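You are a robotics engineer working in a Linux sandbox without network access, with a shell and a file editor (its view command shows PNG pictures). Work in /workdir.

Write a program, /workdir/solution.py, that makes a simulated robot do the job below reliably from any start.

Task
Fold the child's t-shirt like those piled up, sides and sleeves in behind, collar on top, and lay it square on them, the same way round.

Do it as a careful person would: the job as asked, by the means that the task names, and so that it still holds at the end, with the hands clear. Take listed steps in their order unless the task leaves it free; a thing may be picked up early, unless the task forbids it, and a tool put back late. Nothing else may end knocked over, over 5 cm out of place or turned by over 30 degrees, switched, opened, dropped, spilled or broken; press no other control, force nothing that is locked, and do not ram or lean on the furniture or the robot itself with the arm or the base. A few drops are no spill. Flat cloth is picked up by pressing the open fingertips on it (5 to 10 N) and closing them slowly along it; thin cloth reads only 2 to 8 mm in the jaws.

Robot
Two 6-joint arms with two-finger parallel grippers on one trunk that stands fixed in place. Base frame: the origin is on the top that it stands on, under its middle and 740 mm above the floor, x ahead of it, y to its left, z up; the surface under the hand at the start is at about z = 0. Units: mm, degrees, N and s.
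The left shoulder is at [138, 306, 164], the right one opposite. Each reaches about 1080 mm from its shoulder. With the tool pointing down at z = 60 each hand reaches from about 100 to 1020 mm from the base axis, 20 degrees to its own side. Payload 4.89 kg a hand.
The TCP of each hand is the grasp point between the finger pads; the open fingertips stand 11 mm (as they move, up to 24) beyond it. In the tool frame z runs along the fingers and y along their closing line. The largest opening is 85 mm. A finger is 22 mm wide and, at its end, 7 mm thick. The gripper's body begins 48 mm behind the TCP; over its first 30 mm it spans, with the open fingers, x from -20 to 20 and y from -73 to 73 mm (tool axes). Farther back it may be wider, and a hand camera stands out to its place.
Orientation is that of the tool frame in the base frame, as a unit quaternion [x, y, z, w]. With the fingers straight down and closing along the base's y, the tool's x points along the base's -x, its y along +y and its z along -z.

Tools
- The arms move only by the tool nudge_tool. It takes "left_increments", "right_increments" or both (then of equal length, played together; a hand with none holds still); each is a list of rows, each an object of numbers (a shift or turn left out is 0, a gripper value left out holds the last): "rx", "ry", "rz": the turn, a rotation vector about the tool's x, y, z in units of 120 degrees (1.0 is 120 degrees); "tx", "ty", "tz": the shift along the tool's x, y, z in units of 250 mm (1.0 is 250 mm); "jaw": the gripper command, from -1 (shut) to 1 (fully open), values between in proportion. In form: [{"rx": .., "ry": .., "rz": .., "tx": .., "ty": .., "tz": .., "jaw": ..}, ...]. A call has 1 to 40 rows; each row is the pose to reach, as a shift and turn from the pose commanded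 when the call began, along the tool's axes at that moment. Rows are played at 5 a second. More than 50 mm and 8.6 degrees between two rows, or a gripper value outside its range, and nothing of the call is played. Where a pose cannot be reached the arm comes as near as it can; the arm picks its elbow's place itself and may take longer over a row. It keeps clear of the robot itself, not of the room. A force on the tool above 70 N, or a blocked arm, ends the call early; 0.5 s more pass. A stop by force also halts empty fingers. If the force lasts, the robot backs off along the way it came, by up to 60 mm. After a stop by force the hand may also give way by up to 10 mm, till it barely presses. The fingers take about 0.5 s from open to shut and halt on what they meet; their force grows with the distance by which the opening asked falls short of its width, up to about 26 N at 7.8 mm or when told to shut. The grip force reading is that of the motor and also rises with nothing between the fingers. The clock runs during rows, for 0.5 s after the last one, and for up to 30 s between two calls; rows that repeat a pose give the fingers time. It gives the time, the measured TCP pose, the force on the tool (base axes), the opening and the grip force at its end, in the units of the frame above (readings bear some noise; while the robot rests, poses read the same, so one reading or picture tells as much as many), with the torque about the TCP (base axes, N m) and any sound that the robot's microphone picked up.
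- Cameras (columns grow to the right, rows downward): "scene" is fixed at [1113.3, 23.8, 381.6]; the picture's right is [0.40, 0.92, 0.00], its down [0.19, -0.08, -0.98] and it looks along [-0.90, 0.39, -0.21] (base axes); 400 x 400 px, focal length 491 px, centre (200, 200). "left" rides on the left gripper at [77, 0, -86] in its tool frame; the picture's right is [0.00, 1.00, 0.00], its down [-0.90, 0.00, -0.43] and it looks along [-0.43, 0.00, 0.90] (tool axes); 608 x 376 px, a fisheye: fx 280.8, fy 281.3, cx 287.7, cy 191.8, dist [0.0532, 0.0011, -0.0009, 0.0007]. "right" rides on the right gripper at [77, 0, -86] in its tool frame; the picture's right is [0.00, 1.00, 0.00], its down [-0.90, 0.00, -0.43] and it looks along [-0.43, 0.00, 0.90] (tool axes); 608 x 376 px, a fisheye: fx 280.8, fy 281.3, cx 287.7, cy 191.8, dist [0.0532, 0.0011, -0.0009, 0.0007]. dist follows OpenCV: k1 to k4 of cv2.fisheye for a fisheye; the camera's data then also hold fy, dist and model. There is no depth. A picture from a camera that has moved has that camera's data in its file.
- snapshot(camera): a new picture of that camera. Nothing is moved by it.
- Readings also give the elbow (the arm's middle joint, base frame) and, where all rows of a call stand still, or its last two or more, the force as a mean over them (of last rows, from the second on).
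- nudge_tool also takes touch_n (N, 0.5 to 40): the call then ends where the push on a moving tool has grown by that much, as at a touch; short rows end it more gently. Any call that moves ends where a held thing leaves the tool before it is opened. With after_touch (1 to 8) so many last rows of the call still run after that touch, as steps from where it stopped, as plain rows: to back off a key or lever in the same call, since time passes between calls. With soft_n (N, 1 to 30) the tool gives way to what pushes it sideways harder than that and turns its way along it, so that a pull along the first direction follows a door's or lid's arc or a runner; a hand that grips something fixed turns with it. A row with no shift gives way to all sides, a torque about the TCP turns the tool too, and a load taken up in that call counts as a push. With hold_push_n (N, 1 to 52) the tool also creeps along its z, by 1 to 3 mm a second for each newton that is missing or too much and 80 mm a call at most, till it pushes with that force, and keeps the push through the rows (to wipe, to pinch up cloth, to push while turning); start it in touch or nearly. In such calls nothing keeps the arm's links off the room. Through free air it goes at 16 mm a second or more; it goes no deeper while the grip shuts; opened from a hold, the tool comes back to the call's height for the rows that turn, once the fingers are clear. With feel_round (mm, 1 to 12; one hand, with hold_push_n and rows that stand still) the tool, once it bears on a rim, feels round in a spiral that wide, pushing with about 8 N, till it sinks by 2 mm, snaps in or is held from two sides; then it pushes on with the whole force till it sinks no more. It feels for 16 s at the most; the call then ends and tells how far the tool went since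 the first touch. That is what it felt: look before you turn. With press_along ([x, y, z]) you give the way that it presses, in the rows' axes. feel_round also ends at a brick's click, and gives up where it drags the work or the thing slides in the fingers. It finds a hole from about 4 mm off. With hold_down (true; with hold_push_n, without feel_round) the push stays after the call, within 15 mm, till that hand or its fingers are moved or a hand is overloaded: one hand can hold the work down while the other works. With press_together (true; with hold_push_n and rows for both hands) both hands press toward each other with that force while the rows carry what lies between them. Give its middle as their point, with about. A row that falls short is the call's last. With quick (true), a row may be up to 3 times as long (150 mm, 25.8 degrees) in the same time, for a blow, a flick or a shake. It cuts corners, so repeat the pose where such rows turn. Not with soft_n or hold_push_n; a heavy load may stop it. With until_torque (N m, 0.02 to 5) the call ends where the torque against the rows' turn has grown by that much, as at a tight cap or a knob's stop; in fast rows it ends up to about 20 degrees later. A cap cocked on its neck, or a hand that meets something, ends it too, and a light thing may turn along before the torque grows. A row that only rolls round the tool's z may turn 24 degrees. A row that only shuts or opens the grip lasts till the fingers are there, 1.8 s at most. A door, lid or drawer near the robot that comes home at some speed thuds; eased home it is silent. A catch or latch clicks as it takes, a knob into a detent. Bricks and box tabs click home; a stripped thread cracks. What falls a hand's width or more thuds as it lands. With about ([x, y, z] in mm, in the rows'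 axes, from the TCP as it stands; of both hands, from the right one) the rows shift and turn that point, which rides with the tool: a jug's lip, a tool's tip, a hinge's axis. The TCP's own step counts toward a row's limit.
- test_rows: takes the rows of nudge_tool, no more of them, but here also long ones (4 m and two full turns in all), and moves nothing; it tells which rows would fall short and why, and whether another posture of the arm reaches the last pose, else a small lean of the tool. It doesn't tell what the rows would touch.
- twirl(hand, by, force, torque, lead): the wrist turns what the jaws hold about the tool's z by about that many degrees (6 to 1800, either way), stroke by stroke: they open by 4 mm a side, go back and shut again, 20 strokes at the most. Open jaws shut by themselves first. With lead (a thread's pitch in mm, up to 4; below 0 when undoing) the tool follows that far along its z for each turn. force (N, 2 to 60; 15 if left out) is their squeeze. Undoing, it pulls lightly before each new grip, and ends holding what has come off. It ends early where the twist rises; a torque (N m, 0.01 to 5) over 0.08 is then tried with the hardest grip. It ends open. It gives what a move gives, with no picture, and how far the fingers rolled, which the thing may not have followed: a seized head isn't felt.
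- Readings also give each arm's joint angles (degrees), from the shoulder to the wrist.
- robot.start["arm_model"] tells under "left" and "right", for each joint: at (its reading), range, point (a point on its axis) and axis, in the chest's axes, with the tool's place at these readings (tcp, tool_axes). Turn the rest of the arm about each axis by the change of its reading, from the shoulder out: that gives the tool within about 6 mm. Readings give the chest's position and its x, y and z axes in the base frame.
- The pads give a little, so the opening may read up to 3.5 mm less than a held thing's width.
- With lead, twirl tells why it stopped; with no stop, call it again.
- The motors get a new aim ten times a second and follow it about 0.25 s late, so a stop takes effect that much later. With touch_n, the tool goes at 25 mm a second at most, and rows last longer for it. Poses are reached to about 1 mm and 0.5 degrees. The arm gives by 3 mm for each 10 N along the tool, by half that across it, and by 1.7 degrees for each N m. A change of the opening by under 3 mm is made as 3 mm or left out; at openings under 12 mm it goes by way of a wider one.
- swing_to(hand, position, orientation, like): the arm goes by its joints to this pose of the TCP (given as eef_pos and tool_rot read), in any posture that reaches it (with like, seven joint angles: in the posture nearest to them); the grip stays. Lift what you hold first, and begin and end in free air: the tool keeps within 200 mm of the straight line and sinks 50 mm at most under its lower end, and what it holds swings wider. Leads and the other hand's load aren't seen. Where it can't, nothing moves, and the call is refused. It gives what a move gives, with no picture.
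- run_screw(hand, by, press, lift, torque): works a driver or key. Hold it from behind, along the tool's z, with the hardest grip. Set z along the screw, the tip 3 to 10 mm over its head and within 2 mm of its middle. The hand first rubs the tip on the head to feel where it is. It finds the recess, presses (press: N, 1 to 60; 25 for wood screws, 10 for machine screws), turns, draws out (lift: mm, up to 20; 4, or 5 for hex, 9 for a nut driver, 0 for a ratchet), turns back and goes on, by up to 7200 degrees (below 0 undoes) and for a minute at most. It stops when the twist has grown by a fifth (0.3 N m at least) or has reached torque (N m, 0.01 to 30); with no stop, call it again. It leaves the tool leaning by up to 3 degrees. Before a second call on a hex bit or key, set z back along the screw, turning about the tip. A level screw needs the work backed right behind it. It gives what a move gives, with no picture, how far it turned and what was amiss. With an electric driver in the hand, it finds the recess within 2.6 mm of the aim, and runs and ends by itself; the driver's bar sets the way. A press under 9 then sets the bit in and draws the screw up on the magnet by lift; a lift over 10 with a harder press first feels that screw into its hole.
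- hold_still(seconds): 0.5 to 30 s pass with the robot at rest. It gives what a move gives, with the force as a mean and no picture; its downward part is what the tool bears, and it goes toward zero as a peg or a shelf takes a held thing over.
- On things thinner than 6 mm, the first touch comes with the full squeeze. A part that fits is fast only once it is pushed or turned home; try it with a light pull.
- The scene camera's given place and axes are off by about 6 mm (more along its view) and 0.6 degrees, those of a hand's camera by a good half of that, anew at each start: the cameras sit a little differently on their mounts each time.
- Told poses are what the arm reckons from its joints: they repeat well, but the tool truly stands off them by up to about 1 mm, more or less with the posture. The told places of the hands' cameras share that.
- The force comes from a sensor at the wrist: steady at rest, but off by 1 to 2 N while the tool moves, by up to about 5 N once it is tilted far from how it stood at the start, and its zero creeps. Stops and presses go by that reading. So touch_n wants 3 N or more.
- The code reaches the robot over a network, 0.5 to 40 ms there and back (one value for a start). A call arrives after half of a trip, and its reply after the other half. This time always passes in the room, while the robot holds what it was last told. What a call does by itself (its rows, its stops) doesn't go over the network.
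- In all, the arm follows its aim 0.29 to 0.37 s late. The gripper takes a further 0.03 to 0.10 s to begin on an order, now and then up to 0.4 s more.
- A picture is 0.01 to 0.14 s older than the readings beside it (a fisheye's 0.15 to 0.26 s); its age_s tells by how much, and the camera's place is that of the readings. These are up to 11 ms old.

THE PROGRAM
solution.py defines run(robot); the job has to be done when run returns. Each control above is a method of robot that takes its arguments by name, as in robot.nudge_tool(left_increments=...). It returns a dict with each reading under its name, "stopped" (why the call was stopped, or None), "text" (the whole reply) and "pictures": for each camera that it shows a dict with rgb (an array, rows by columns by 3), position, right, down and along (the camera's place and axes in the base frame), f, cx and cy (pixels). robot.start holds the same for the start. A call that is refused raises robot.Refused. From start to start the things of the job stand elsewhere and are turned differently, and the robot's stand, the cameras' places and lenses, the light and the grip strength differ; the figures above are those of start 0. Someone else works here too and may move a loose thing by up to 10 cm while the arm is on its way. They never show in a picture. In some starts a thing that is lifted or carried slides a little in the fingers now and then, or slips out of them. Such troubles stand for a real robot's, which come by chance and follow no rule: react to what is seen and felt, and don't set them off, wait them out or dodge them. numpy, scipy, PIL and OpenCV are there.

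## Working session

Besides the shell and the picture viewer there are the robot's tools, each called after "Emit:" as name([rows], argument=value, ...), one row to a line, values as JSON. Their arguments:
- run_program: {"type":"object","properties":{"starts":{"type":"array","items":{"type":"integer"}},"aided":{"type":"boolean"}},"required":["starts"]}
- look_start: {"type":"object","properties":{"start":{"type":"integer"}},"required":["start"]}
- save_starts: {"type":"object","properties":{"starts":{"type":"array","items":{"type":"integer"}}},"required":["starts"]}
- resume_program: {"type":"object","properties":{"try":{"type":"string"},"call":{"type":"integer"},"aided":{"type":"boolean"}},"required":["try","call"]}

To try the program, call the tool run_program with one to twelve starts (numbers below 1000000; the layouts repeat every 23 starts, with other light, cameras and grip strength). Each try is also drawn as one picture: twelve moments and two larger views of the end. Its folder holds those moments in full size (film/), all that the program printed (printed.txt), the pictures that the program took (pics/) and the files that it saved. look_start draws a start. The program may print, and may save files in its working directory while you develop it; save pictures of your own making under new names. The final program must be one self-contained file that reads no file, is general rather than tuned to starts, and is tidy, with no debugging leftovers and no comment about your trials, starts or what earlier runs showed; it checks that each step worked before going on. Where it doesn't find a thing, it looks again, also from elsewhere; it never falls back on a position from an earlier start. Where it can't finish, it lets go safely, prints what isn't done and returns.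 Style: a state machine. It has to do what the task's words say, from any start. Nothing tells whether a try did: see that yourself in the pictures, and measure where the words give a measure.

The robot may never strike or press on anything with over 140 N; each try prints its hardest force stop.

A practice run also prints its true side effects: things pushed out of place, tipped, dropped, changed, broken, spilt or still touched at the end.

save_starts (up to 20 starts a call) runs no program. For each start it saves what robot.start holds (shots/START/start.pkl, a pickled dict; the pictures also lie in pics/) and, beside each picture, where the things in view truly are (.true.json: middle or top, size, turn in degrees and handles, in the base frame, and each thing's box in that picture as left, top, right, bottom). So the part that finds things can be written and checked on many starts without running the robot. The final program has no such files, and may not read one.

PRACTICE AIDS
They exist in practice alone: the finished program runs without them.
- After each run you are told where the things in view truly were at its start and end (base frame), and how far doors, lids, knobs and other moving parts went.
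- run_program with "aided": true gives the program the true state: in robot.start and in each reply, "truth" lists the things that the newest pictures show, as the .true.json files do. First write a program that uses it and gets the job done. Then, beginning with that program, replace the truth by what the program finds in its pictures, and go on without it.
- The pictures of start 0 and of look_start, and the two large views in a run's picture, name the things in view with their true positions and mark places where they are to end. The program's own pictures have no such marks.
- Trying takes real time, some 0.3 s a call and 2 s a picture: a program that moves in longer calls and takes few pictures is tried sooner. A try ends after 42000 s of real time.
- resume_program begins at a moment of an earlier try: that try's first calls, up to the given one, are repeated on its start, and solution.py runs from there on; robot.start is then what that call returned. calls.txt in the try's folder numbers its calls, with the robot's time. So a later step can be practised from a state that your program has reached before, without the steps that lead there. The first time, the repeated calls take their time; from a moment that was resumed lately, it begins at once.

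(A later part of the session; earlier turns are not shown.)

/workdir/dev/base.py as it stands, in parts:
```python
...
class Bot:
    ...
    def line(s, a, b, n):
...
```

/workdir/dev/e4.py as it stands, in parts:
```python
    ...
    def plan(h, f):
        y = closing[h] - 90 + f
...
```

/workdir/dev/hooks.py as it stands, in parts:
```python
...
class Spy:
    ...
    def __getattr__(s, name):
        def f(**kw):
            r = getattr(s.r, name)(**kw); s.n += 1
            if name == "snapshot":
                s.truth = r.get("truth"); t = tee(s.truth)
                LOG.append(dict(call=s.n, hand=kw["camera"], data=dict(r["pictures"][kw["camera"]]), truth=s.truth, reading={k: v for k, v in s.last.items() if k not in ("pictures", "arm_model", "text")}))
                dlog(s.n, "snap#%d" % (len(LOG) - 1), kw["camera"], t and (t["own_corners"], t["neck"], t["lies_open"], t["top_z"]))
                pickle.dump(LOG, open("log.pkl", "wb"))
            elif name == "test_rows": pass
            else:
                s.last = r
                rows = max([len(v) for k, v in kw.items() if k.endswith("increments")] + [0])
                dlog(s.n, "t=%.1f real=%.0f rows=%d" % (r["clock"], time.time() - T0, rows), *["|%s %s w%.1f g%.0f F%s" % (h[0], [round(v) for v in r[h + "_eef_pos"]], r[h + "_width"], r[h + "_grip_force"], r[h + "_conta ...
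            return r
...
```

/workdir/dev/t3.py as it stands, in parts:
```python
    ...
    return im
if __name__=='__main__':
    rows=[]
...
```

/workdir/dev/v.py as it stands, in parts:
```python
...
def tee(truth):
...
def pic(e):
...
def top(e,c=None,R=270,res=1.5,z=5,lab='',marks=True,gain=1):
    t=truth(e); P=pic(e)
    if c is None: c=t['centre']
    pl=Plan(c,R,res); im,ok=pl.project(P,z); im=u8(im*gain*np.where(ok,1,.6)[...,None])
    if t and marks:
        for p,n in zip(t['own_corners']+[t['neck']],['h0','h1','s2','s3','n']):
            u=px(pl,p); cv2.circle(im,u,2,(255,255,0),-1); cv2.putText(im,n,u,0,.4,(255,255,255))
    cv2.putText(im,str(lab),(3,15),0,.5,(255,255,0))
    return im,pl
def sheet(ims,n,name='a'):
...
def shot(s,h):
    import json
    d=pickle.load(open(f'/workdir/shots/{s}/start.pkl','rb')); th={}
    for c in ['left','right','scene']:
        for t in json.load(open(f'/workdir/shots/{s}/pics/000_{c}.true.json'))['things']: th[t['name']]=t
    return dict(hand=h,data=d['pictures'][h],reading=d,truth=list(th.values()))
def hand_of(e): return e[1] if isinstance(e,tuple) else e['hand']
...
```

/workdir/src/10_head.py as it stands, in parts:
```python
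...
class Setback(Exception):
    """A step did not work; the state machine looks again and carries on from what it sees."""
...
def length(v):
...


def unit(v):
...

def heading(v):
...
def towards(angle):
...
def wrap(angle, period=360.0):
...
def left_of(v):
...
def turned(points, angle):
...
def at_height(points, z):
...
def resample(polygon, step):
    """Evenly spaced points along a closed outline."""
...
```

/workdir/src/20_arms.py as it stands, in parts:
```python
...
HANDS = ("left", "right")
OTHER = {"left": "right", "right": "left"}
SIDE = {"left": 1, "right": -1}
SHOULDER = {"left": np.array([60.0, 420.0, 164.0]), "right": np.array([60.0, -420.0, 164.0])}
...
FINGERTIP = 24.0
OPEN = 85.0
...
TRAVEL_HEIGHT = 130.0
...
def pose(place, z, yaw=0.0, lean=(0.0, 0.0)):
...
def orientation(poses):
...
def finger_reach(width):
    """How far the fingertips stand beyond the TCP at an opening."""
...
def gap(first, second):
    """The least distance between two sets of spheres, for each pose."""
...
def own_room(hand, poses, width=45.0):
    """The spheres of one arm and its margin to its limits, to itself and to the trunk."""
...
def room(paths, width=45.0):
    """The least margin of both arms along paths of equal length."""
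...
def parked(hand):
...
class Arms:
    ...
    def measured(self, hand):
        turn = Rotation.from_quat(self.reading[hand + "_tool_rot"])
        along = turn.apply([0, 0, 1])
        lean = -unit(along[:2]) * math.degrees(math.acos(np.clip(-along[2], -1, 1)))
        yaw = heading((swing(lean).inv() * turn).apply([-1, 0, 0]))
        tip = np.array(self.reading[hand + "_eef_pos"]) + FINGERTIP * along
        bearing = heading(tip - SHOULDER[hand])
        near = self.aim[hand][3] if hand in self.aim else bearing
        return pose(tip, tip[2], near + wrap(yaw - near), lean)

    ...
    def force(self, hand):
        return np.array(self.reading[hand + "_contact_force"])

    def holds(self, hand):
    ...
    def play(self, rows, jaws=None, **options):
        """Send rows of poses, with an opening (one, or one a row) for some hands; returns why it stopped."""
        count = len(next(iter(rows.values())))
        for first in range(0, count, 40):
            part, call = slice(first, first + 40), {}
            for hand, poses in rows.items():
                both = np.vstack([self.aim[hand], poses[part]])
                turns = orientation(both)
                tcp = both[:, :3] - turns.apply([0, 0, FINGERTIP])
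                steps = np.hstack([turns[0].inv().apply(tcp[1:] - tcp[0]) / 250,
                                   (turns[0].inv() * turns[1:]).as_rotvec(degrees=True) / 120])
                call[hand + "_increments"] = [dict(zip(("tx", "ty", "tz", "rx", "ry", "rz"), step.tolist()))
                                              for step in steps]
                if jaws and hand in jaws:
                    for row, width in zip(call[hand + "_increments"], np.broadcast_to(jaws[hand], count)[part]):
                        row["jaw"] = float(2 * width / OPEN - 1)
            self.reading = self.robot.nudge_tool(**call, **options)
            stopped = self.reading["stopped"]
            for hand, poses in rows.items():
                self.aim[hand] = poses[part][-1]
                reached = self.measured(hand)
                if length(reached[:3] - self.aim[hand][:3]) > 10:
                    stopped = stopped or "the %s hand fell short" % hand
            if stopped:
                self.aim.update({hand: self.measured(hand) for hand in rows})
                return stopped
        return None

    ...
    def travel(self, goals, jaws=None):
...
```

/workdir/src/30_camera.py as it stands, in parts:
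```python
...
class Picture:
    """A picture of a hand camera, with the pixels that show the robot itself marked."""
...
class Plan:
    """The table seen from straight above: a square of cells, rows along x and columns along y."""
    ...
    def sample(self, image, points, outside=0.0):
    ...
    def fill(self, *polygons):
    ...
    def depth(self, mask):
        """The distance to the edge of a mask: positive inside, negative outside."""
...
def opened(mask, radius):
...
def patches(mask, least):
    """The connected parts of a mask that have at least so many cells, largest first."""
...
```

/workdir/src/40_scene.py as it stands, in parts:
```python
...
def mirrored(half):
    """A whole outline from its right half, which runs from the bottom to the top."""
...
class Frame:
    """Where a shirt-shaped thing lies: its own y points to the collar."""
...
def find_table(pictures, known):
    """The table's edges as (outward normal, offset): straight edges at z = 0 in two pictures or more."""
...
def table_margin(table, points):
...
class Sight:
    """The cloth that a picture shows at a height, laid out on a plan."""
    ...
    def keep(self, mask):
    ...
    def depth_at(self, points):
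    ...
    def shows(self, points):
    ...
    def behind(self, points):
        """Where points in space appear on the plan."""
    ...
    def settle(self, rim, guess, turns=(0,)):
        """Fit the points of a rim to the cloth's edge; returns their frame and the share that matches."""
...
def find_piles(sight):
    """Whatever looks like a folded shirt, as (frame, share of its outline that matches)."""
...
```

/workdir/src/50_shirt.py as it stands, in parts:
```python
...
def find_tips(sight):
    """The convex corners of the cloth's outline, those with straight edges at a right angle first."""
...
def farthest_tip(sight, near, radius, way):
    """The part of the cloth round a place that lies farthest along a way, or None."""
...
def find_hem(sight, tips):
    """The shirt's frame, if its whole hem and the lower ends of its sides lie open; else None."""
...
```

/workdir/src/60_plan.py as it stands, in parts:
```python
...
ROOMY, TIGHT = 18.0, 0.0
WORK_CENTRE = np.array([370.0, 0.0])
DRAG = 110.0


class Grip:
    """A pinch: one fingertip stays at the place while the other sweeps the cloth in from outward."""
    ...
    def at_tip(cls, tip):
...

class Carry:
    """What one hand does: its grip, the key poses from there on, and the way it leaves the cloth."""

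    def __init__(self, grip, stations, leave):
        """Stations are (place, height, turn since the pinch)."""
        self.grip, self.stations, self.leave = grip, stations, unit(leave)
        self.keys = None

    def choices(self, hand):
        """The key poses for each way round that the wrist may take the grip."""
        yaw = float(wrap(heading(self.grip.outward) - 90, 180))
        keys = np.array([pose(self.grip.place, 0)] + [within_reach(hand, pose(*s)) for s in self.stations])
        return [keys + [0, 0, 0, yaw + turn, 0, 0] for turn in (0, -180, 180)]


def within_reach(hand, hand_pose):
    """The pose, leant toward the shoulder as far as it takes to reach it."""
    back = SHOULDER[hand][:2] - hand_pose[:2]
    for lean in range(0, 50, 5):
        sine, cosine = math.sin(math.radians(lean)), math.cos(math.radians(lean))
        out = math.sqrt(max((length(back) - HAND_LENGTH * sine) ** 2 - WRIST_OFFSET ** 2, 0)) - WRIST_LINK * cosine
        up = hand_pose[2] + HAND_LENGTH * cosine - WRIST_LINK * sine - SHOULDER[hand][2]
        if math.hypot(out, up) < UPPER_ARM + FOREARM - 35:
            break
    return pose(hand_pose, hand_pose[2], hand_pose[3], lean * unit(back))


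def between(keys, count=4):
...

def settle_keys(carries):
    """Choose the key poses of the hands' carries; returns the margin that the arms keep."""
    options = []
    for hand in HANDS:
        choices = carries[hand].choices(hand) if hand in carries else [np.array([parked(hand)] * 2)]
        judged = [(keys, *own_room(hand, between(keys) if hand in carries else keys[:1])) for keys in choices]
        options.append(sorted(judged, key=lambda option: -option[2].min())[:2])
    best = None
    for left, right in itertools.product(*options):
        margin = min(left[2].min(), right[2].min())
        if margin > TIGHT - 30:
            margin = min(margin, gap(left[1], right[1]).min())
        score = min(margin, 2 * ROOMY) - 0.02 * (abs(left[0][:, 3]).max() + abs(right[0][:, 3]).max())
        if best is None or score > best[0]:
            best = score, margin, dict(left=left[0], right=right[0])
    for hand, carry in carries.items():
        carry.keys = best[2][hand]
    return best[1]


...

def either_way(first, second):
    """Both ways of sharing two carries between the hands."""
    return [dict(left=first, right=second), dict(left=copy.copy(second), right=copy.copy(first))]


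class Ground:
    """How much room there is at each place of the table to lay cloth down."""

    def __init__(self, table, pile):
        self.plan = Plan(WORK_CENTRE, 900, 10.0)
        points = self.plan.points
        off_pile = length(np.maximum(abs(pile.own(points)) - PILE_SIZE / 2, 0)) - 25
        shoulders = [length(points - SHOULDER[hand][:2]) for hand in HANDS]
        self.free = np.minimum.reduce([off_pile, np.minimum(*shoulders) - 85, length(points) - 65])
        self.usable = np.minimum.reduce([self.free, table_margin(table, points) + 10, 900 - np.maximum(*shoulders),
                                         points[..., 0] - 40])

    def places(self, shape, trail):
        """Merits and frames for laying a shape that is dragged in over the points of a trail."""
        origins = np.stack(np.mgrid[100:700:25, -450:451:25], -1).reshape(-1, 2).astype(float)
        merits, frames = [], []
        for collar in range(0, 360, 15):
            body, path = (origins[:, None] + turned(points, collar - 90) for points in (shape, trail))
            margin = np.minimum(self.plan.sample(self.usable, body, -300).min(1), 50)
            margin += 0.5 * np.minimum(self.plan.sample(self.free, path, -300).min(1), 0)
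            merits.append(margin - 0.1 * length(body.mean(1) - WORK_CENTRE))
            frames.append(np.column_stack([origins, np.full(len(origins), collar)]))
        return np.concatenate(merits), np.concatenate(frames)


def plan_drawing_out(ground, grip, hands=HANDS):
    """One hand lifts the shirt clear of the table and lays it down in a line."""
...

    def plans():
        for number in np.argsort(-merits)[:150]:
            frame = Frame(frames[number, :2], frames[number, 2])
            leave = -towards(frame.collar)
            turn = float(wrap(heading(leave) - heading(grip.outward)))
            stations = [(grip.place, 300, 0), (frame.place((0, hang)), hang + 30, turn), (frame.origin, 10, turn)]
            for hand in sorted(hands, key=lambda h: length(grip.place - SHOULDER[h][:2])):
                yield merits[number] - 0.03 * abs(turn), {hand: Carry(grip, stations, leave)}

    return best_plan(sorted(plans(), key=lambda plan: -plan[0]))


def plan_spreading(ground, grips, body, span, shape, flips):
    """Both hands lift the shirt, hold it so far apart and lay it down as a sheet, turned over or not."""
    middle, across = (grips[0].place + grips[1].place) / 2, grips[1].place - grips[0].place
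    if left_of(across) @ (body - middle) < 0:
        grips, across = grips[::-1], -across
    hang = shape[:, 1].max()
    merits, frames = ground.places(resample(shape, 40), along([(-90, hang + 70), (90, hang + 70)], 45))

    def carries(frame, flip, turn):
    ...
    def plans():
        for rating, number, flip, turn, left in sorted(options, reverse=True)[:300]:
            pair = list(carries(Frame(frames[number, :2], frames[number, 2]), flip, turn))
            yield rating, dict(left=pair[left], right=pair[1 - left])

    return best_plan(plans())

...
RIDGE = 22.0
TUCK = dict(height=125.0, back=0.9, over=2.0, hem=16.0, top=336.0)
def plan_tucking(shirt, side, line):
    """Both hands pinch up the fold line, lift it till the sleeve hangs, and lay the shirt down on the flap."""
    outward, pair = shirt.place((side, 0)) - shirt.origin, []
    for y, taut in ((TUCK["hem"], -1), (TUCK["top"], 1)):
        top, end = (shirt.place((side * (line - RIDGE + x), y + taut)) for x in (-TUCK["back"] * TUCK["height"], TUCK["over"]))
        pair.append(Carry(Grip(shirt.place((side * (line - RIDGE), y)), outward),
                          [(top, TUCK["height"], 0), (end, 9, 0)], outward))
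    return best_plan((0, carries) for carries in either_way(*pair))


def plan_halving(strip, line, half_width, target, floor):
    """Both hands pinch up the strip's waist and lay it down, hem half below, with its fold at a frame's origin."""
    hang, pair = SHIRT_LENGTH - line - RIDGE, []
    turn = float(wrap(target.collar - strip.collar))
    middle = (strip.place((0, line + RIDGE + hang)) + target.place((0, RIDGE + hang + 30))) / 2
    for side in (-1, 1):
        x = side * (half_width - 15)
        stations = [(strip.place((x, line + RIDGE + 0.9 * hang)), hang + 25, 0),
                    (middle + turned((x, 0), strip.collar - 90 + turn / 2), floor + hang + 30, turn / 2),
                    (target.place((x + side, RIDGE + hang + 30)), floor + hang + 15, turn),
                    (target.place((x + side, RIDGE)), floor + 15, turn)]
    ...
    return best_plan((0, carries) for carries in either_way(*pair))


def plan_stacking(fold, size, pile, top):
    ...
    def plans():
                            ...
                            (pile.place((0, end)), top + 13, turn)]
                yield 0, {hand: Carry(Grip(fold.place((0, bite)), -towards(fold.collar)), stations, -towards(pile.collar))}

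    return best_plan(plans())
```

```bash
cd /workdir; python - <<'E'
s=open('src/60_plan.py').read()
a=s.index("class Carry"); b=s.index("def within_reach")
s=s[:a]+'''class Carry:
    """What one hand does: its grip, the stations (place, height, turn) from there on, and its way off the cloth."""

    def __init__(self, grip, stations, leave):
        self.grip, self.stations, self.leave = grip, stations, unit(leave)
        self.keys = None

    def choices(self, hand, lean):
        """The key poses for each way round that the wrist may take the grip, leant about the closing line."""
        keys = []
        for place, z, turn in [(self.grip.place, 0, 0), *self.stations]:
            key = pose(place, z, turn, lean * turned(self.grip.outward, turn + 90))
            keys.append(within_reach(hand, key) if keys else key)
        yaw = wrap(heading(self.grip.outward) - 90, 180)
        return [np.array(keys) + [0, 0, 0, yaw + turn, 0, 0] for turn in (0, -180, 180)]


'''+s[b:]
s=s.replace("    return pose(hand_pose, hand_pose[2], hand_pose[3], lean * unit(back))","    return pose(hand_pose, hand_pose[2], hand_pose[3], lean * unit(back)) if lean else hand_pose")
a=s.index("def settle_keys"); b=s.index("def either_way")
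s=s[:a]+'''def settle_keys(carries, leans):
    """Choose the key poses of the hands' carries; returns the arms' margin and what is lost by it or by leaning."""
    options = []
    for hand in HANDS:
        choices = [(keys, lean) for lean in leans for keys in carries[hand].choices(hand, lean)] if hand in carries else []
        judged = [(keys, abs(lean) + 0.01 * abs(keys[:, 3]).max(), *own_room(hand, between(keys))) for keys, lean in choices]
        judged = judged or [(None, 0, *own_room(hand, parked(hand)[None]))]
        options.append([option for option in judged if option[3].min() >= TIGHT])
    best = math.inf, None
    for left, right in sorted(itertools.product(*options), key=lambda pair: pair[0][1] + pair[1][1]):
        if left[1] + right[1] < best[0]:
            margin = min(left[3].min(), right[3].min(), gap(left[2], right[2]).min())
            loss = left[1] + right[1] + 3 * max(ROOMY - margin, 0)
            if margin >= TIGHT and loss < best[0]:
                best = loss, dict(left=left[0], right=right[0])
    if best[1]:
        for hand, carry in carries.items():
            carry.keys = best[1][hand]
    return best[0]


def best_plan(plans, leans=(0,), sequel=None):
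    """From (merit, carries by hand), best first, the one that keeps most merit once the arms' room is counted."""
    best = -math.inf, None
    for merit, carries in plans:
        if merit <= best[0] + 5:
            break
        score = merit - settle_keys(carries, leans)
        if score > best[0] and sequel:
            score -= sequel(carries)
        if score > best[0]:
            best = score, carries
    if best[1] is None:
        raise Setback("the arms have no room for the next move")
    return best[1]


'''+s[b:]
s=s.replace("return best_plan((0, carries) for carries in either_way(*pair))","return best_plan([(0, carries) for carries in either_way(*pair)], LEANS)")
s=s.replace("DRAG = 110.0","DRAG = 110.0\nLEANS = (0, -12, 12, -24, 24)")
s=s.replace('''-towards(pile.collar))}

    return best_plan(plans())''','''-towards(pile.collar))}

    return best_plan(plans(), LEANS)''')
open('src/60_plan.py','w').write(s)
E
cd dev; cat > t8.py <<'E'
from v import *
import time
def marg(fn,*a):
    try:
        c=fn(*a); return settle_keys(c,LEANS)
    except Setback: return 99
print('loss by collar: tuck L, tuck R, halve')
for c in [(370,0),(380,95),(345,-90),(250,-170),(280,-200)]:
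    row=[]
    for a in range(0,360,30):
        F=Frame(np.array(c)-towards(a)*190,a)
        row.append('%3d%3d%3d|'%(min(99,marg(plan_tucking,F,-1,90)),min(99,marg(plan_tucking,F,1,90)),min(99,marg(plan_halving,F,178,88,Frame(F.place((0,178)),a),0))))
    print(c,''.join(row))
for s in range(23):
    e=shot(s,'right'); p=[t for t in e['truth'] if t['name'].startswith('folded')]
    if not p: continue
    P=Frame(p[0]['centre'][:2],p[0]['yaw']+90); c=(380,95) if P.origin[1]>200 else (345,-90) if P.origin[1]<-200 else (250,-170)
    row=[]
    for a in (0,60,180,300):
        F=Frame(np.array(c)-towards(a)*190,a)
        row.append('%3d %3d|'%(min(99,marg(plan_halving,F,178,88,Frame(P.place((0,-98)),P.collar),41)),min(99,marg(plan_stacking,Frame(F.place((0,178)),a),197,P,41))))
    print(s,P.origin,P.collar,''.join(row))
E
time python t8.py
```

```text
loss by collar: tuck L, tuck R, halve
(370, 0)   0  0  1|  0  0  1|  1  1  1|  1  1 12|  1  1 12|  0  0  1|  0  0  1|  0  0  1|  1  1 12|  1  1 12|  1  1  1|  0  0  1|
(380, 95)   0  0  1|  0  0  1|  1  1  1|  1  1 13|  1  1 23|  0  0  1|  0  0  1|  0  0  1|  1  1  1|  1  1 15|  1  1  1|  0  0  1|
(345, -90)   1  0  1|  0 12  1| 10  1  1|  1  1 12|  1  1  1|  0  0  1|  0  0  1|  0  0  1|  1  1 24|  1  1 12|  1  1  1|  0  1  1|
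(250, -170)   1 67  1| 49 49  1| 25 25  8| 99 13 12| 27  1 31|  0  1 25| 61  0 99| 37 24 99| 25 25 99| 13 63 99|  1 47 25|  1  1 25|
(280, -200)  25 99  1| 48 49  1| 51 25 12| 99 13 12| 13  1 25| 15  0 25| 37  7 90| 37 24 99| 13 25 99|  7 99 99|  1 20 53|  1 13 25|
0 [708. 291.] 132.0  99   0| 99   0|  2   0| 99   1|
1 [671. 316.] 145.0  99   0| 99   0|  2   0| 99   1|
2 [687. 338.] 142.0  99   0| 99   0|  2   0| 99   1|
3 [705. 286.] 142.0  99   0| 99   0|  2   0| 99   1|
4 [719. 300.] 127.0  99   0| 99   0| 10   0| 99   1|
5 [ 326. -500.] 41.0  99   0| 99   0| 99   0| 99  99|
6 [ 393. -634.] 42.0  99   0| 99   0| 99   0| 99  99|
8 [663. 332.] 136.0  99   0| 99   0|  2   0| 99   1|
9 [ 401. -604.] 44.0  99   0| 99   0| 99   0| 99  99|
10 [705. 279.] 143.0  99   0| 99   0|  2   0| 99   1|
11 [388.  38.] 115.0  31   0| 24   0| 38   0| 99   1|
12 [ 325. -487.] 43.0  99   0| 99   0| 99   0| 99  99|
13 [420.  55.] 136.0  99   0| 24   0| 38   0| 99   1|
15 [ 387. -606.] 27.0  99   0| 99   0| 99   0| 99  99|
17 [ 281. -496.] 36.0  99  12| 99  12| 99  12| 99  99|
18 [ 290. -487.] 47.0  99  12| 99  12| 99  12| 99  99|
19 [ 306. -485.] 54.0  99   0| 99   0| 99   0| 99  99|
20 [ 396. -601.] 40.0  99   0| 99   0| 99   0| 99  99|
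21 [ 382. -528.] 60.0  99   0| 99   0| 99   0| 99  52|
22 [ 288. -503.] 57.0  99   0| 99   0| 99   0| 99  99|
real	0m40.153s
user	0m39.986s
sys	0m0.249s
```

```bash
cd /workdir; python - <<'E'
s=open('src/60_plan.py').read()
a=s.index("def settle_keys"); b=s.index("def best_plan")
s=s[:a]+'''def settle_keys(carries, leans):
    """Choose the key poses of the hands' carries; returns what is lost by leaning or by lack of room."""
    options = {h: [] if h in carries else [(None, 0, *own_room(h, parked(h)[None]))] for h in HANDS}
    best = math.inf, None
    for lean in leans:
        if abs(lean) >= best[0]:
            break
        for hand, carry in carries.items():
            for keys in carry.choices(hand, lean):
                spheres, margins = own_room(hand, between(keys))
                if margins.min() >= TIGHT:
                    options[hand].append((keys, abs(lean) + 0.01 * abs(keys[:, 3]).max(), spheres, margins))
        for left, right in itertools.product(options["left"], options["right"]):
            if abs(lean) <= max(left[1], right[1]) and left[1] + right[1] < best[0]:
                margin = min(left[3].min(), right[3].min(), gap(left[2], right[2]).min())
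                loss = left[1] + right[1] + 3 * max(ROOMY - margin, 0)
                if margin >= TIGHT and loss < best[0]:
                    best = loss, dict(left=left[0], right=right[0])
    if best[1]:
        for hand, carry in carries.items():
            carry.keys = best[1][hand]
    return best[0]


'''+s[b:]
a=s.index("def best_plan"); b=s.index("def either_way")
s=s[:a]+'''class Move:
    """Carries by hand, with the frame that the cloth is laid down in and the merit of doing it that way."""

    def __init__(self, merit, carries, frame=None):
        self.merit, self.carries, self.frame = merit, carries, frame


def best_move(moves, leans=(0,), sequel=None):
    """From moves in order of merit, the one that keeps most of it once the arms' room is counted."""
    best = None
    for move in moves:
        if best and move.merit <= best.merit + 5:
            break
        move.merit -= settle_keys(move.carries, leans)
        if sequel and move.merit > (best.merit if best else -math.inf):
            move.merit -= sequel(move.frame)
        if move.merit > (best.merit if best else -math.inf):
            best = move
    if best is None:
        raise Setback("the arms have no room for the next move")
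    return best


def trouble(planner, *arguments):
    """How much merit a later move would lose."""
    try:
        return -planner(*arguments).merit
    except Setback:
        return 200.0


'''+s[b:]
a=s.index("def either_way"); b=s.index("class Ground")
s=s[:a]+'''def either_way(first, second, frame=None, merit=0.0):
    """Both ways of sharing two carries between the hands, the one with uncrossed arms first."""
    if first.grip.place[1] < second.grip.place[1]:
        first, second = second, first
    return [Move(merit, dict(left=first, right=second), frame),
            Move(merit, dict(left=copy.copy(second), right=copy.copy(first)), frame)]


'''+s[b:]
s=s.replace('''                yield merits[number] - 0.03 * abs(turn), {hand: Carry(grip, stations, leave)}

    return best_plan(sorted(plans(), key=lambda plan: -plan[0]))''','''                yield Move(merits[number] - 0.03 * abs(turn), {hand: Carry(grip, stations, leave)}, frame)

    return best_move(sorted(moves(), key=lambda move: -move.merit), LEANS)''')
s=s.replace("def plans():","def moves():")
s=s.replace("def plan_spreading(ground, grips, body, span, shape, flips):","def plan_spreading(ground, grips, body, span, shape, flips, sequel=None):")
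s=s.replace('''            pair = list(carries(Frame(frames[number, :2], frames[number, 2]), flip, turn))
            yield rating, dict(left=pair[left], right=pair[1 - left])

    return best_plan(plans())''','''            frame = Frame(frames[number, :2], frames[number, 2])
            pair = list(carries(frame, flip, turn))
            yield Move(rating, dict(left=pair[left], right=pair[1 - left]), frame)

    return best_move(moves(), sequel=sequel)''')
a=s.index("def plan_halving")
s=s[:a]+'''def plan_halving(strip, line, half_width, targets, floor=0.0, sequel=None):
    """Both hands pinch up the strip's waist and lay it down, hem half below, with its fold at a target's origin."""
    hang = SHIRT_LENGTH - line - RIDGE

    def moves():
        for merit, target in targets:
            turn, pair = float(wrap(target.collar - strip.collar)), []
            middle = (strip.place((0, line + RIDGE + hang)) + target.place((0, RIDGE + hang + 30))) / 2
            for side in (-1, 1):
                x = side * (half_width - 15)
                stations = [(strip.place((x, line + RIDGE + 0.9 * hang)), hang + 25, 0),
                            (middle + turned((x, 0), strip.collar - 90 + turn / 2), floor + hang + 30, turn / 2),
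                            (target.place((x + side, RIDGE + hang + 30)), floor + hang + 15, turn),
                            (target.place((x + side, RIDGE)), floor + 15, turn)]
                pair.append(Carry(Grip(strip.place((x, line + RIDGE)), -towards(strip.collar)), stations,
                                  -towards(target.collar)))
            yield from either_way(*pair, target, merit)

    return best_move(moves(), LEANS, sequel)


def plan_stacking(fold, size, pile, top):
    """One hand takes the folded shirt by the middle of its fold and lays it on the pile."""
    bite = 36.0
    hang, end = size - bite, bite - size / 2

    def moves():
        short = float(wrap(pile.collar - fold.collar))
        for hand in sorted(HANDS, key=lambda h: length(pile.origin - SHOULDER[h][:2])):
            for turn in (short, short - math.copysign(360, short)):
                stations = [(fold.place((0, bite + 0.9 * hang)), hang + 20, 0),
                            (pile.place((0, end + hang + 40)), top + hang + 20, turn),
                            (pile.place((0, end)), top + 13, turn)]
                grip = Grip(fold.place((0, bite)), -towards(fold.collar))
                yield Move(0.0, {hand: Carry(grip, stations, -towards(pile.collar))}, pile)

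    return best_move(moves(), LEANS)


'''
s=s.replace("return best_plan([(0, carries) for carries in either_way(*pair)], LEANS)","return best_move(either_way(*pair, shirt), LEANS)")
open('src/60_plan.py','w').write(s)
E
cat > src/70_hands.py <<'E'
# ---------------------------------------------------------------- handling cloth

PINCH_WIDTH = 45.0


def opening_rows(key, outward, widths, heights):
    """Poses that keep one fingertip where the shut tips of a key pose are while the jaws change."""
    along_tool = orientation(key).apply([0, 0, 1])
    low_edge = 11 * math.sin(math.radians(length(key[4:])))
    return np.array([key + np.r_[along_tool * (FINGERTIP - finger_reach(width))
                                 + at_height(outward * width / 2, height + low_edge), 0, 0, 0]
                     for width, height in zip(widths, heights)])


class Hands(Arms):
    """The ways in which the hands take cloth, carry it and let it go."""

    def picture(self, hand):
        data = self.robot.snapshot(camera=hand)["pictures"][hand]
        return Picture(data, hand, {h: self.measured(h) for h in HANDS}, {h: self.width(h) for h in HANDS})

    def hover(self, carries):
        goals = {h: parked(h) for h in HANDS}
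        for hand, carry in carries.items():
            goals[hand] = opening_rows(carry.keys[0], carry.grip.outward, [PINCH_WIDTH], [TRAVEL_HEIGHT])[0]
        self.travel(goals, dict.fromkeys(carries, PINCH_WIDTH))

    def pinch(self, carries, height):
        """Press the open fingertips on the cloth at this height, draw them shut along it and lift a little."""
        widths = PINCH_WIDTH * np.array([1, 1, 1, 1, 1, 1, 0.75, 0.5, 0.25, 0, 0, 0, 0, 0])
        heights = height + np.array([88, 48, 18, 5, 0.2, 0, 0, 0, 0, 0, 0.1, 0.2, 0.3, 12])
        rows = {h: opening_rows(c.keys[0], c.grip.outward, widths, heights) for h, c in carries.items()}
        stopped = self.play(rows, dict.fromkeys(carries, widths))
        if stopped:
            raise Setback(stopped)
        self.check_grips(carries)

    def check_grips(self, hands):
        for hand in hands:
            if not self.holds(hand):
                raise Setback("the %s hand holds no cloth" % hand)

    def follow(self, carries, first, last=None, **options):
        """Carry the cloth through some of the key poses."""
        stopped = self.move({h: carry.keys[first:last] for h, carry in carries.items()}, **options)
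        self.check_grips(carries)
        return stopped

    def let_go(self, ways):
        """Open, and stroke the pinched ridge flat on the way out."""
        rows = {}
        for hand, way in ways.items():
            low = opening_rows(self.aim[hand], way, [10, 20, 30, 30], [0, 0, 0, 0.2])
            sweep = [low[-1] + np.r_[way * out, up, 0, 0, 0] for out, up in ((14, 1), (28, 3), (38, 20), (40, 60))]
            rows[hand] = np.vstack([low, sweep])
        stopped = self.play(rows, dict.fromkeys(ways, [30] * 8))
        if stopped:
            raise Setback(stopped)


E
cat > src/80_job.py <<'E'
# ---------------------------------------------------------------- the job

PILE_TOP = 41.0
FOLD_LINE, WAIST_LINE = 90.0, 178.0
TUCKED_SIDE = [(FOLD_LINE - 2, 0), (FOLD_LINE - 2, 352), (55, 367), (45, 380), (1, 370)]


def with_sides(tucked):
    """The shirt's outline with these sides (-1, 1) folded in behind."""
    right, left = (np.array(TUCKED_SIDE, float) if side in tucked else SHIRT[:len(SHIRT) // 2] for side in (1, -1))
    return np.vstack([right, left[::-1] * [-1, 1]])


PACKET = with_sides((-1, 1))
PACKET[:, 1] = np.maximum(PACKET[:, 1], WAIST_LINE + 2)
STAGES = {"flat": with_sides(()), "left in": with_sides((-1,)), "right in": with_sides((1,)),
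          "strip": with_sides((-1, 1)), "packet": PACKET}


def recognise(sight):
    """The stage of folding that a face-up shirt is most like: (name, frame, match, overhang)."""
    found = []
    for kite in sight.kites():
        guess = Frame(kite.place(-SHIRT_KITE), kite.collar)
        for name, outline in STAGES.items():
            frame, match = sight.settle(resample(outline - SHIRT_KITE, 6), Frame(kite.origin, guess.collar), (-6, 6))
            frame = Frame(frame.place(-SHIRT_KITE), frame.collar)
            model = sight.plan.fill(frame.place(outline))
            shared = (model & sight.cloth).sum() / (model | sight.cloth).sum()
            found.append((shared, name, frame, match, -sight.plan.depth(model)[sight.cloth].min()))
    return max(found, key=lambda f: f[0], default=None)


def edges(sight, frame, low, high):
    """Where the cloth ends to the left and to the right between two levels of a frame."""
    rim = frame.own(sight.plan.outline(sight.cloth))
    rim = rim[(rim[:, 1] > low) & (rim[:, 1] < high)]
    return np.median(rim[rim[:, 0] < 0, 0]), np.median(rim[rim[:, 0] > 0, 0])


class Job:
    """The state machine: each state does one step and returns the next state."""

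    def __init__(self, robot):
        self.hands = Hands(robot)
        self.table, self.pile, self.where = [], None, WORK_CENTRE
        self.sight = self.shirt = None
        self.ends = []
        self.regrips = 0

    def run(self):
        state = self.survey
        for _ in range(60):
            try:
                state = state()
            except Setback as setback:
                print("setback:", setback)
                state = self.recover
            if state is None:
                return

    # ------------------------------------------------------------ looking

    def look(self, place, height, attempt=0):
        """A picture from above a place; each further attempt is from elsewhere."""
        views = []
        for yaw, back in itertools.product((0, -40, 40, -90, 90), (15, 90)):
            for hand in sorted(HANDS, key=lambda h: length(place - SHOULDER[h][:2])):
                goals = {OTHER[hand]: parked(OTHER[hand]),
                         hand: pose(place - back * towards(yaw), height, yaw, 10 * towards(yaw))}
                if len(views) <= attempt and room(goals, OPEN) > ROOMY:
                    views.append((hand, goals))
        if not views:
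            raise Setback("no hand can look at the place")
        hand, goals = views[attempt % len(views)]
        self.hands.travel(goals, {hand: OPEN})
        return self.hands.picture(hand)

    def follow_pile(self, picture):
        """Take the pile's place from a picture that shows it well."""
        piles = find_piles(Sight(picture, self.pile.origin, 260, PILE_TOP - 5))
        for frame, match in piles:
            moved = length(frame.origin - self.pile.origin)
            if match > 0.7 and 15 < moved < 140:
                self.pile = frame

    def pile_mask(self, sight):
        box = self.pile.place(mirrored([PILE_SIZE / [2, -2] + [6, -4], PILE_SIZE / 2 + [6, 2]]))
        corners = sight.behind(np.vstack([at_height(box, 0.0), at_height(box, PILE_TOP)]))
        return sight.plan.fill(cv2.convexHull(corners.astype(np.float32))[:, 0])

    def shirt_in(self, picture, centre, half, z=4.0):
        """What a picture shows of the shirt alone, or None."""
        sight = Sight(picture, centre, half, z)
        parts = patches(opened(sight.cloth & ~self.pile_mask(sight) & (table_margin(self.table, sight.plan.points) > -60), 1), 1000)
        if not parts:
            return None
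        sight.keep(parts[0])
        return sight

    def see_shirt(self):
        """Look until the whole shirt is in view from nearly straight above."""
        attempt = 0
        for _ in range(7):
            picture = self.look(self.where, 480, attempt)
            self.follow_pile(picture)
            sight = self.shirt_in(picture, self.where, 420)
            if sight:
                rim = sight.plan.outline(sight.cloth)
                centre = (rim.min(0) + rim.max(0)) / 2
                shift, self.where = length(centre - self.where), centre
                if shift < 110 and np.mean(~sight.shows(rim)) <= 0.01 + 0.03 * attempt:
                    return sight
            if not sight or shift < 50:
                attempt += 1
        return None

    def survey(self):
        """Find the table's edges, the pile and the shirt."""
        hands = self.hands
        pictures = []
        for yaw in (0, 45, -30):
            goals = {h: pose((330, 230 * SIDE[h]), 520, yaw * SIDE[h], 8 * towards(yaw * SIDE[h])) for h in HANDS}
            if not pictures and hands.reading is hands.robot.start:
                widths = {h: hands.width(h) for h in HANDS}
                pictures += [Picture(hands.reading["pictures"][h], h, hands.aim, widths) for h in HANDS]
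            hands.travel(goals, dict.fromkeys(HANDS, OPEN))
            pictures += [hands.picture(h) for h in HANDS]
            piles = [pile for p in pictures for pile in find_piles(Sight(p, (450, 0), 800, PILE_TOP - 5))]
            if piles:
                self.pile = max(piles, key=lambda pile: pile[1])[0]
                self.table = find_table(pictures, np.array([SHOULDER[h][:2] for h in HANDS] + [self.pile.origin]))
                sights = [s for s in (self.shirt_in(p, (450, 0), 800, 30.0) for p in pictures[-2:]) if s]
                if sights:
                    sight = max(sights, key=lambda s: s.cloth.sum())
                    self.where = sight.plan.points[sight.cloth].mean(0)
                    return self.examine
        print("not done: the pile or the shirt was not found")
        return None

    def examine(self):
        """Look at the shirt and choose what to do with it."""
        self.sight = sight = self.see_shirt()
        if sight is None:
            return self.survey
        stage = recognise(sight)
        self.tips = find_tips(sight)
        self.hem = find_hem(sight, self.tips)
        if stage:
            shared, name, self.shirt, match, overhang = stage
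            if name == "flat" and shared > 0.88 and self.hem:
                return self.tuck_first_side
            if name in ("left in", "right in") and shared > 0.82:
                self.tucked = -1 if name == "left in" else 1
                return self.tuck_second_side
            if name == "strip" and shared > 0.78:
                return self.fold_in_half
            if name == "packet" and shared > 0.72:
                return self.stack
        if self.hem:
            return self.spread_by_hem
        if len(self.ends) == 1:
            return self.spread_by_ends
        if len(self.ends) == 2 and self.regrips < 3:
            return self.spread_by_corner
        return self.draw_out

    # ------------------------------------------------------------ taking hold and laying down

    def take(self, move, height=0.5):
        """Pinch the cloth for a move, if it still lies as it was seen."""
        self.ends = []
        self.hands.hover(move.carries)
        hand, carry = next(iter(move.carries.items()))
        near = Sight(self.hands.picture(hand), carry.grip.place, 160, self.sight.z)
        rim = self.sight.plan.outline(self.sight.cloth)
        rim = rim[length(rim - carry.grip.place) < 60]
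        rim = rim[near.shows(rim)] if len(rim) else rim
        self.miss = np.percentile(abs(near.depth_at(rim)), 60) if len(rim) > 10 else 0
        if self.miss > 20:
            raise Setback("the shirt is no longer where it was seen")
        self.hands.pinch(move.carries, height)

    def lay(self, move, first, shift=35):
        """Go through the last key poses of a move and let go."""
        self.hands.follow(move.carries, first, shift=shift)
        self.ends = [self.hands.aim[hand][:2] for hand in move.carries]
        self.hands.let_go({hand: carry.leave for hand, carry in move.carries.items()})

    def ground(self):
        return Ground(self.table, self.pile)

    # ------------------------------------------------------------ spreading the shirt out

    def draw_out(self):
        """Take a corner in one hand and lay the shirt down in a line from it."""
        self.regrips = 0
        move = plan_drawing_out(self.ground(), Grip.at_tip(self.tips[0]))
        self.take(move)
        self.hands.follow(move.carries, 1, -1)
        self.lay(move, -1, 40)
        self.where = move.frame.place((0, 190))
        return self.examine

    def spread(self, tips, span, shape, flips, sequel=None):
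        """Take two tips, draw the cloth taut between them in the air and lay it down as a sheet."""
        body = self.sight.plan.points[self.sight.cloth].mean(0)
        move = plan_spreading(self.ground(), [Grip.at_tip(tip) for tip in tips], body, span, shape, flips, sequel)
        self.take(move)
        self.hands.follow(move.carries, 1, -2)
        left, right = (move.carries[hand] for hand in HANDS)
        across = unit(left.keys[-1, :2] - right.keys[-1, :2])
        for carry in (left, right):
            carry.keys[-2, 2] = carry.keys[-3, 2]
        if self.hands.follow(move.carries, -2, -1, shift=10, touch_n=3):
            spare = span - length(self.hands.aim["left"][:2] - self.hands.aim["right"][:2]) + 8
            left.keys[-2:, :2] -= across * spare / 2
            right.keys[-2:, :2] += across * spare / 2
        for carry in (left, right):
            carry.keys[-2, 2] -= 30
        self.lay(move, -2)
        self.where = move.frame.place((0, shape[:, 1].max() / 2 - 10))
        return self.examine

    def spread_by_ends(self):
        """Take the end that the shirt was drawn out by, and the end farthest from it."""
        body = self.sight.plan.points[self.sight.cloth].mean(0)
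        held = farthest_tip(self.sight, self.ends[0], 80, unit(self.ends[0] - body))
        if held is None:
            return self.draw_out
        far = max(self.tips, key=lambda tip: length(tip.place - held.place) - 5 * tip.flaw)
        span = max(length(far.place - held.place) - 20, 400)
        return self.spread([held, far], span, mirrored([(span / 2 + 30, -25), (140, 260)]), (False, True))

    def spread_by_corner(self):
        """Take a corner that has come to lie open, and the nearer of the ends that were held last."""
        self.regrips += 1
        first, second = self.ends
        free = [tip for tip in self.tips if abs(left_of(unit(second - first)) @ (tip.place - first)) > 110]
        if not free:
            return self.draw_out
        if length(free[0].place - first) > length(free[0].place - second):
            first, second = second, first
        held = farthest_tip(self.sight, first, 80, unit(first - second))
        if held is None:
            return self.draw_out
        span = length(free[0].place - held.place) + 10
        shape = mirrored([(span / 2 + 40, -25), (span / 2 + 40, 250), (120, 370)])
        return self.spread([held, free[0]], span, shape, (False, True))

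    def spread_by_hem(self):
        """Take both corners of the hem and lay the shirt out flat, front up if it can be told which that is."""
        tips = []
        for side in (-1, 1):
            way = self.hem.place(unit([side, -1])) - self.hem.origin
            tip = farthest_tip(self.sight, self.hem.place((side * HEM_HALF, 0)), 70, way)
            tip.outward = way
            tips.append(tip)
        kites = self.sight.kites(40)
        if kites:
            face_down = abs(wrap(kites[0].collar - self.hem.collar)) > 110
        else:
            face_down = self.hem.own(self.sight.plan.points[self.sight.cloth])[:, 1].max() > 325

        def sequel(frame):
            shirt = Frame(frame.place((0, -27)), frame.collar)
            return 0.5 * (sum(trouble(plan_tucking, shirt, side, FOLD_LINE) for side in (-1, 1))
                          + trouble(plan_halving, shirt, WAIST_LINE, FOLD_LINE, [(0, Frame(shirt.place((0, WAIST_LINE)), shirt.collar))]))

        return self.spread(tips, length(tips[0].place - tips[1].place) - 25, SHIRT - [0, 27], (face_down,), sequel)

    # ------------------------------------------------------------ folding

    def tuck(self, side, line):
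        move = plan_tucking(self.shirt, side, line)
        self.take(move, TUCK.get("z", 0.5))
        self.hands.follow(move.carries, 1, 2, shift=30)
        self.lay(move, 2, 25)
        self.ends = []
        return self.examine

    def tuck_first_side(self):
        side = min((-1, 1), key=lambda s: trouble(plan_tucking, self.shirt, s, FOLD_LINE))
        return self.tuck(side, FOLD_LINE)

    def tuck_second_side(self):
        return self.tuck(-self.tucked, FOLD_LINE)

    def fold_in_half(self):
        left, right = edges(self.sight, self.shirt, WAIST_LINE - 30, WAIST_LINE + 30)
        strip = Frame(self.shirt.place(((left + right) / 2, 0)), self.shirt.collar)
        size, centre = SHIRT_LENGTH - WAIST_LINE, strip.place((0, 230))
        targets = [(-0.1 * abs(turn), Frame(centre - size / 2 * towards(strip.collar + turn), strip.collar + turn))
                   for turn in (0, -30, 30, -60, 60)]
        move = plan_halving(strip, WAIST_LINE, (right - left) / 2, targets,
                            sequel=lambda fold: trouble(plan_stacking, fold, size, self.pile, PILE_TOP))
        self.take(move, TUCK.get("zh", 2.5))
        self.hands.follow(move.carries, 1, -1, shift=35)
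        self.lay(move, -1, 25)
        self.where, self.ends = centre, []
        return self.examine

    def stack(self):
        left, right = edges(self.sight, self.shirt, WAIST_LINE + 25, 335)
        own = self.shirt.own(self.sight.plan.outline(self.sight.cloth))
        bottom = np.median(own[(abs(own[:, 0]) < 40) & (own[:, 1] < 280), 1])
        fold = Frame(self.shirt.place(((left + right) / 2, bottom)), self.shirt.collar)
        size = own[:, 1].max() - bottom
        piles = find_piles(Sight(self.look(self.pile.origin, 330), self.pile.origin, 240, PILE_TOP - 5))
        if piles:
            self.pile = min(piles, key=lambda pile: length(pile[0].origin - self.pile.origin))[0]
        move = plan_stacking(fold, size, self.pile, PILE_TOP)
        self.take(move, TUCK.get("zs", 3.0))
        self.hands.follow(move.carries, 1, -1, shift=35)
        self.lay(move, -1, 25)
        return self.check

    def check(self):
        self.look(self.pile.origin, 330)
        self.hands.travel({h: parked(h) for h in HANDS})
        return None

    # ------------------------------------------------------------ after a setback

    def recover(self):
        """Put down whatever the hands still hold, without dropping it."""
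        hands = self.hands
        holding = [h for h in HANDS if hands.holds(h)]
        if holding and hands.aim[holding[0]][2] > 60:
            hand = holding[0]
            hands.play({OTHER[hand]: hands.aim[OTHER[hand]][None] + [0, 0, 3, 0, 0, 0]}, {OTHER[hand]: PINCH_WIDTH})
            hands.travel({OTHER[hand]: parked(OTHER[hand])})
            now = hands.aim[hand]
            move = plan_drawing_out(self.ground(), Grip(now[:2], towards(now[3] + 90)), [hand])
            move.carries[hand].keys[:, 3] = np.linspace(now[3], now[3], len(move.carries[hand].keys))
            hands.move({hand: move.carries[hand].keys[1:-1]})
            self.lay(move, -1, 40)
            self.where = move.frame.place((0, 190))
        else:
            low = [h for h in HANDS if hands.aim[h][2] < 60]
            if low:
                hands.play({h: hands.aim[h] + np.outer([1, 2, 3, 40, 80], [0, 0, 1, 0, 0, 0]) for h in low},
                           dict.fromkeys(low, PINCH_WIDTH))
        return self.examine


def run(robot):
    Job(robot).run()
E
cat > dev/mock.py <<'E'
import sys,glob,os,json,pickle,time
sys.path.insert(0,'/workdir/dev')
from v import *
class Mock:
    class Refused(Exception): pass
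    def __init__(s,n):
        d=pickle.load(open(f'/workdir/shots/{n}/start.pkl','rb')); e=shot(n,'left')
        s.T={h:(np.array(d[h+'_eef_pos'],float),Rotation.from_quat(d[h+'_tool_rot'])) for h in HANDS}; s.w=dict.fromkeys(HANDS,85.); s.t=0; s.minroom=99
        p=[t for t in e['truth'] if t['name'].startswith('folded')]
        s.pile=Frame(p[0]['centre'][:2],p[0]['yaw']+90) if p else Frame((696,309),126)
        P=[pic(shot(n,h)) for h in HANDS]; s.table=find_table(P,np.array([(60,420),(60,-420),s.pile.origin]))
        if n in (11,13): s.table=[(towards(45),468),(towards(-45),476)]
        if n==2: s.table=[(towards(45),860),(towards(-45),476)]
        c=np.array(tee(e['truth'])['centre'][:2]); k=np.array(tee(e['truth'])['own_corners'][3][:2]); F=Frame(c,heading(k-c))
        s.poly=F.place([(0,115),(70,45),(100,-20),(60,-90),(-40,-100),(-100,-30),(-70,45)]); s.kite=None
        s.cam=d['pictures']['left']; s.start=s.read(); s.start['pictures']={h:s.shot(h) for h in HANDS}
    def read(s,stop=None):
        r=dict(clock=s.t,stopped=stop,text='')
        for h in HANDS: r.update({h+'_eef_pos':s.T[h][0].tolist(),h+'_tool_rot':s.T[h][1].as_quat().tolist(),h+'_width':s.w[h] or 4.,h+'_grip_force':0,h+'_contact_force':[0,0,0]})
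        return r
    def nudge_tool(s,**k):
        n=0; paths={}
        for h in HANDS:
            rows=k.get(h+'_increments')
            if not rows: continue
            assert len(rows)<=40; n=len(rows); p0,r0=s.T[h]; paths[h]=[]
            for row in rows:
                p=p0+r0.apply([250*row.get(a,0) for a in('tx','ty','tz')]); r=r0*Rotation.from_rotvec([120*row.get(a,0) for a in('rx','ry','rz')],degrees=True)
                if length(p-s.T[h][0])>50 or np.degrees((r*s.T[h][1].inv()).magnitude())>8.6: raise s.Refused('step %s %s'%(length(p-s.T[h][0]),np.degrees((r*s.T[h][1].inv()).magnitude())))
                s.T[h]=p,r
                if 'jaw' in row: assert -1<=row['jaw']<=1; s.w[h]=(row['jaw']+1)*42.5
        s.t+=n*.2+.5; return s.read()
    def shot(s,h):
        p,r=s.T[h]; pos=p+r.apply([77,0,-86]); A=r.apply([[0,1,0],[-.9025,0,-.4307],[-.4307,0,.9025]]); c=s.cam
        v,u=np.mgrid[:376,:608]; xy=np.stack([(u-c['cx'])/c['f'],(v-c['cy'])/c['fy']],-1); td=length(xy)+1e-9; th=td.copy()
        for _ in range(5): th=td/np.polyval([*c['dist'][::-1],1],th**2)
        ray=np.concatenate([xy/td[...,None]*np.sin(th)[...,None],np.cos(th)[...,None]],-1)@A
        def hit(z): return pos[:2]+ray[...,:2]*((z-pos[2])/np.minimum(ray[...,2],-1e-3))[...,None]
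        im=np.where((table_margin(s.table,hit(0))>0)[...,None],[150,135,105],[210,190,160]).astype(float); pl=Plan((400,0),900,1.5)
        def paint(P,z,col): im[pl.sample(pl.fill(P),hit(z))>.5]=col
        def kite(F,z): paint(F.place([(0,33),(-30,3),(0,-35)]),z,(215,175,60)); paint(F.place([(0,33),(30,3),(0,-35)]),z,(195,85,70))
        paint(s.poly,4,(50,110,150))
        if s.kite: kite(s.kite,4)
        paint(s.pile.place(PILE_OUTLINE),36,(50,110,150)); kite(Frame(s.pile.place(PILE_KITE),s.pile.collar),36)
        return dict(c,rgb=im.astype(np.uint8),position=pos,right=A[0],down=A[1],along=A[2])
    def snapshot(s,camera): return dict(s.read(),pictures={camera:s.shot(camera)})
def trial(n,facedown=False,verbose=False):
    R=Mock(n); J=Job(R); log=[]; cur=[None]; lay0=J.lay; play0=J.hands.play; cpu=[time.time()]; marks=[]
    def play(rows,*a,**k):
        full={h:rows[h] if h in rows else np.repeat(J.hands.aim[h][None],len(next(iter(rows.values()))),0) for h in HANDS}
        m=room(full)
        if m<5: log.append('ROOM%.0f'%m)
        return play0(rows,*a,**k)
    J.hands.play=play; side=[]
    def lay(move,*a):
        lay0(move,*a); F=move.frame; st=cur[0]; log.append('(%d,%d,%d m%d)'%(*F.origin,F.collar,move.merit)); R.kite=None
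        if st=='draw_out': R.poly=F.place([(0,-38),(60,60),(90,300),(30,420),(-40,330),(-80,200)])
        elif st=='spread_by_ends': R.poly=F.place([(-235,-15),(235,-15),(150,130),(20,265),(-40,205),(-20,160)])
        elif st=='spread_by_corner':
            G=Frame(F.place((140,235)),F.collar+180) if 0 else Frame(F.place((160,115)),F.collar+90); R.poly=G.place(SHIRT*[1,.88])
            if not facedown: R.poly=G.place(SHIRT*[1,.8])
        elif st=='spread_by_hem' or st.startswith('tuck'):
            if st=='spread_by_hem': side.clear(); J.G=Frame(F.place((0,-27)),F.collar)
            else: side.append(int(np.sign(J.G.own(J.hands.aim['left'][:2])[0])))
            R.poly=J.G.place(with_sides(side)); R.kite=Frame(J.G.place(SHIRT_KITE),J.G.collar)
        elif st=='fold_in_half': G=Frame(F.place((0,-WAIST_LINE)),F.collar); R.poly=G.place(PACKET); R.kite=Frame(G.place(SHIRT_KITE),G.collar)
        elif st=='stack': R.poly=R.pile.place(PILE_OUTLINE*.5)
    J.lay=lay
    for name in 'survey examine draw_out spread_by_ends spread_by_corner spread_by_hem tuck_first_side tuck_second_side fold_in_half stack check recover'.split():
        def w(f=getattr(J,name),name=name):
            cur[0]=name; t0=time.time()
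            if name!='examine': log.append(name.replace('spread_by_','').replace('_side',''))
            if len(log)>50: return None
            r=f(); dt=time.time()-t0
            if dt>6: log.append('%.0fs'%dt)
            return r
        setattr(J,name,w)
    J.run(); print(n,'t=%.0f'%R.t,' '.join(log),flush=True)
if __name__=='__main__':
    for a in sys.argv[1:]: trial(int(a.rstrip('d')),a.endswith('d'))
E
cd dev; time python mock.py 0 5d
```

```text
0 t=163 survey draw_out (350,-175,90 m45) ends (300,75,-45 m44) corner ROOM-5 (175,0,15 m38) hem (275,-125,60 m42) tuck_first (261,-148,60 m-1) tuck_second (262,-148,60 m-1) fold_in_half (326,-36,60 m-2) stack (708,291,131 m0) check
5 t=161 survey draw_out (325,175,-90 m43) ends (225,-50,15 m43) corner (250,50,-45 m28) hem (500,50,-135 m39) tuck_first (518,69,-134 m0) tuck_second (519,69,-134 m0) fold_in_half (428,-21,-135 m-3) stack (326,-500,40 m-1) check
real	0m31.256s
user	0m29.852s
sys	0m1.652s
```

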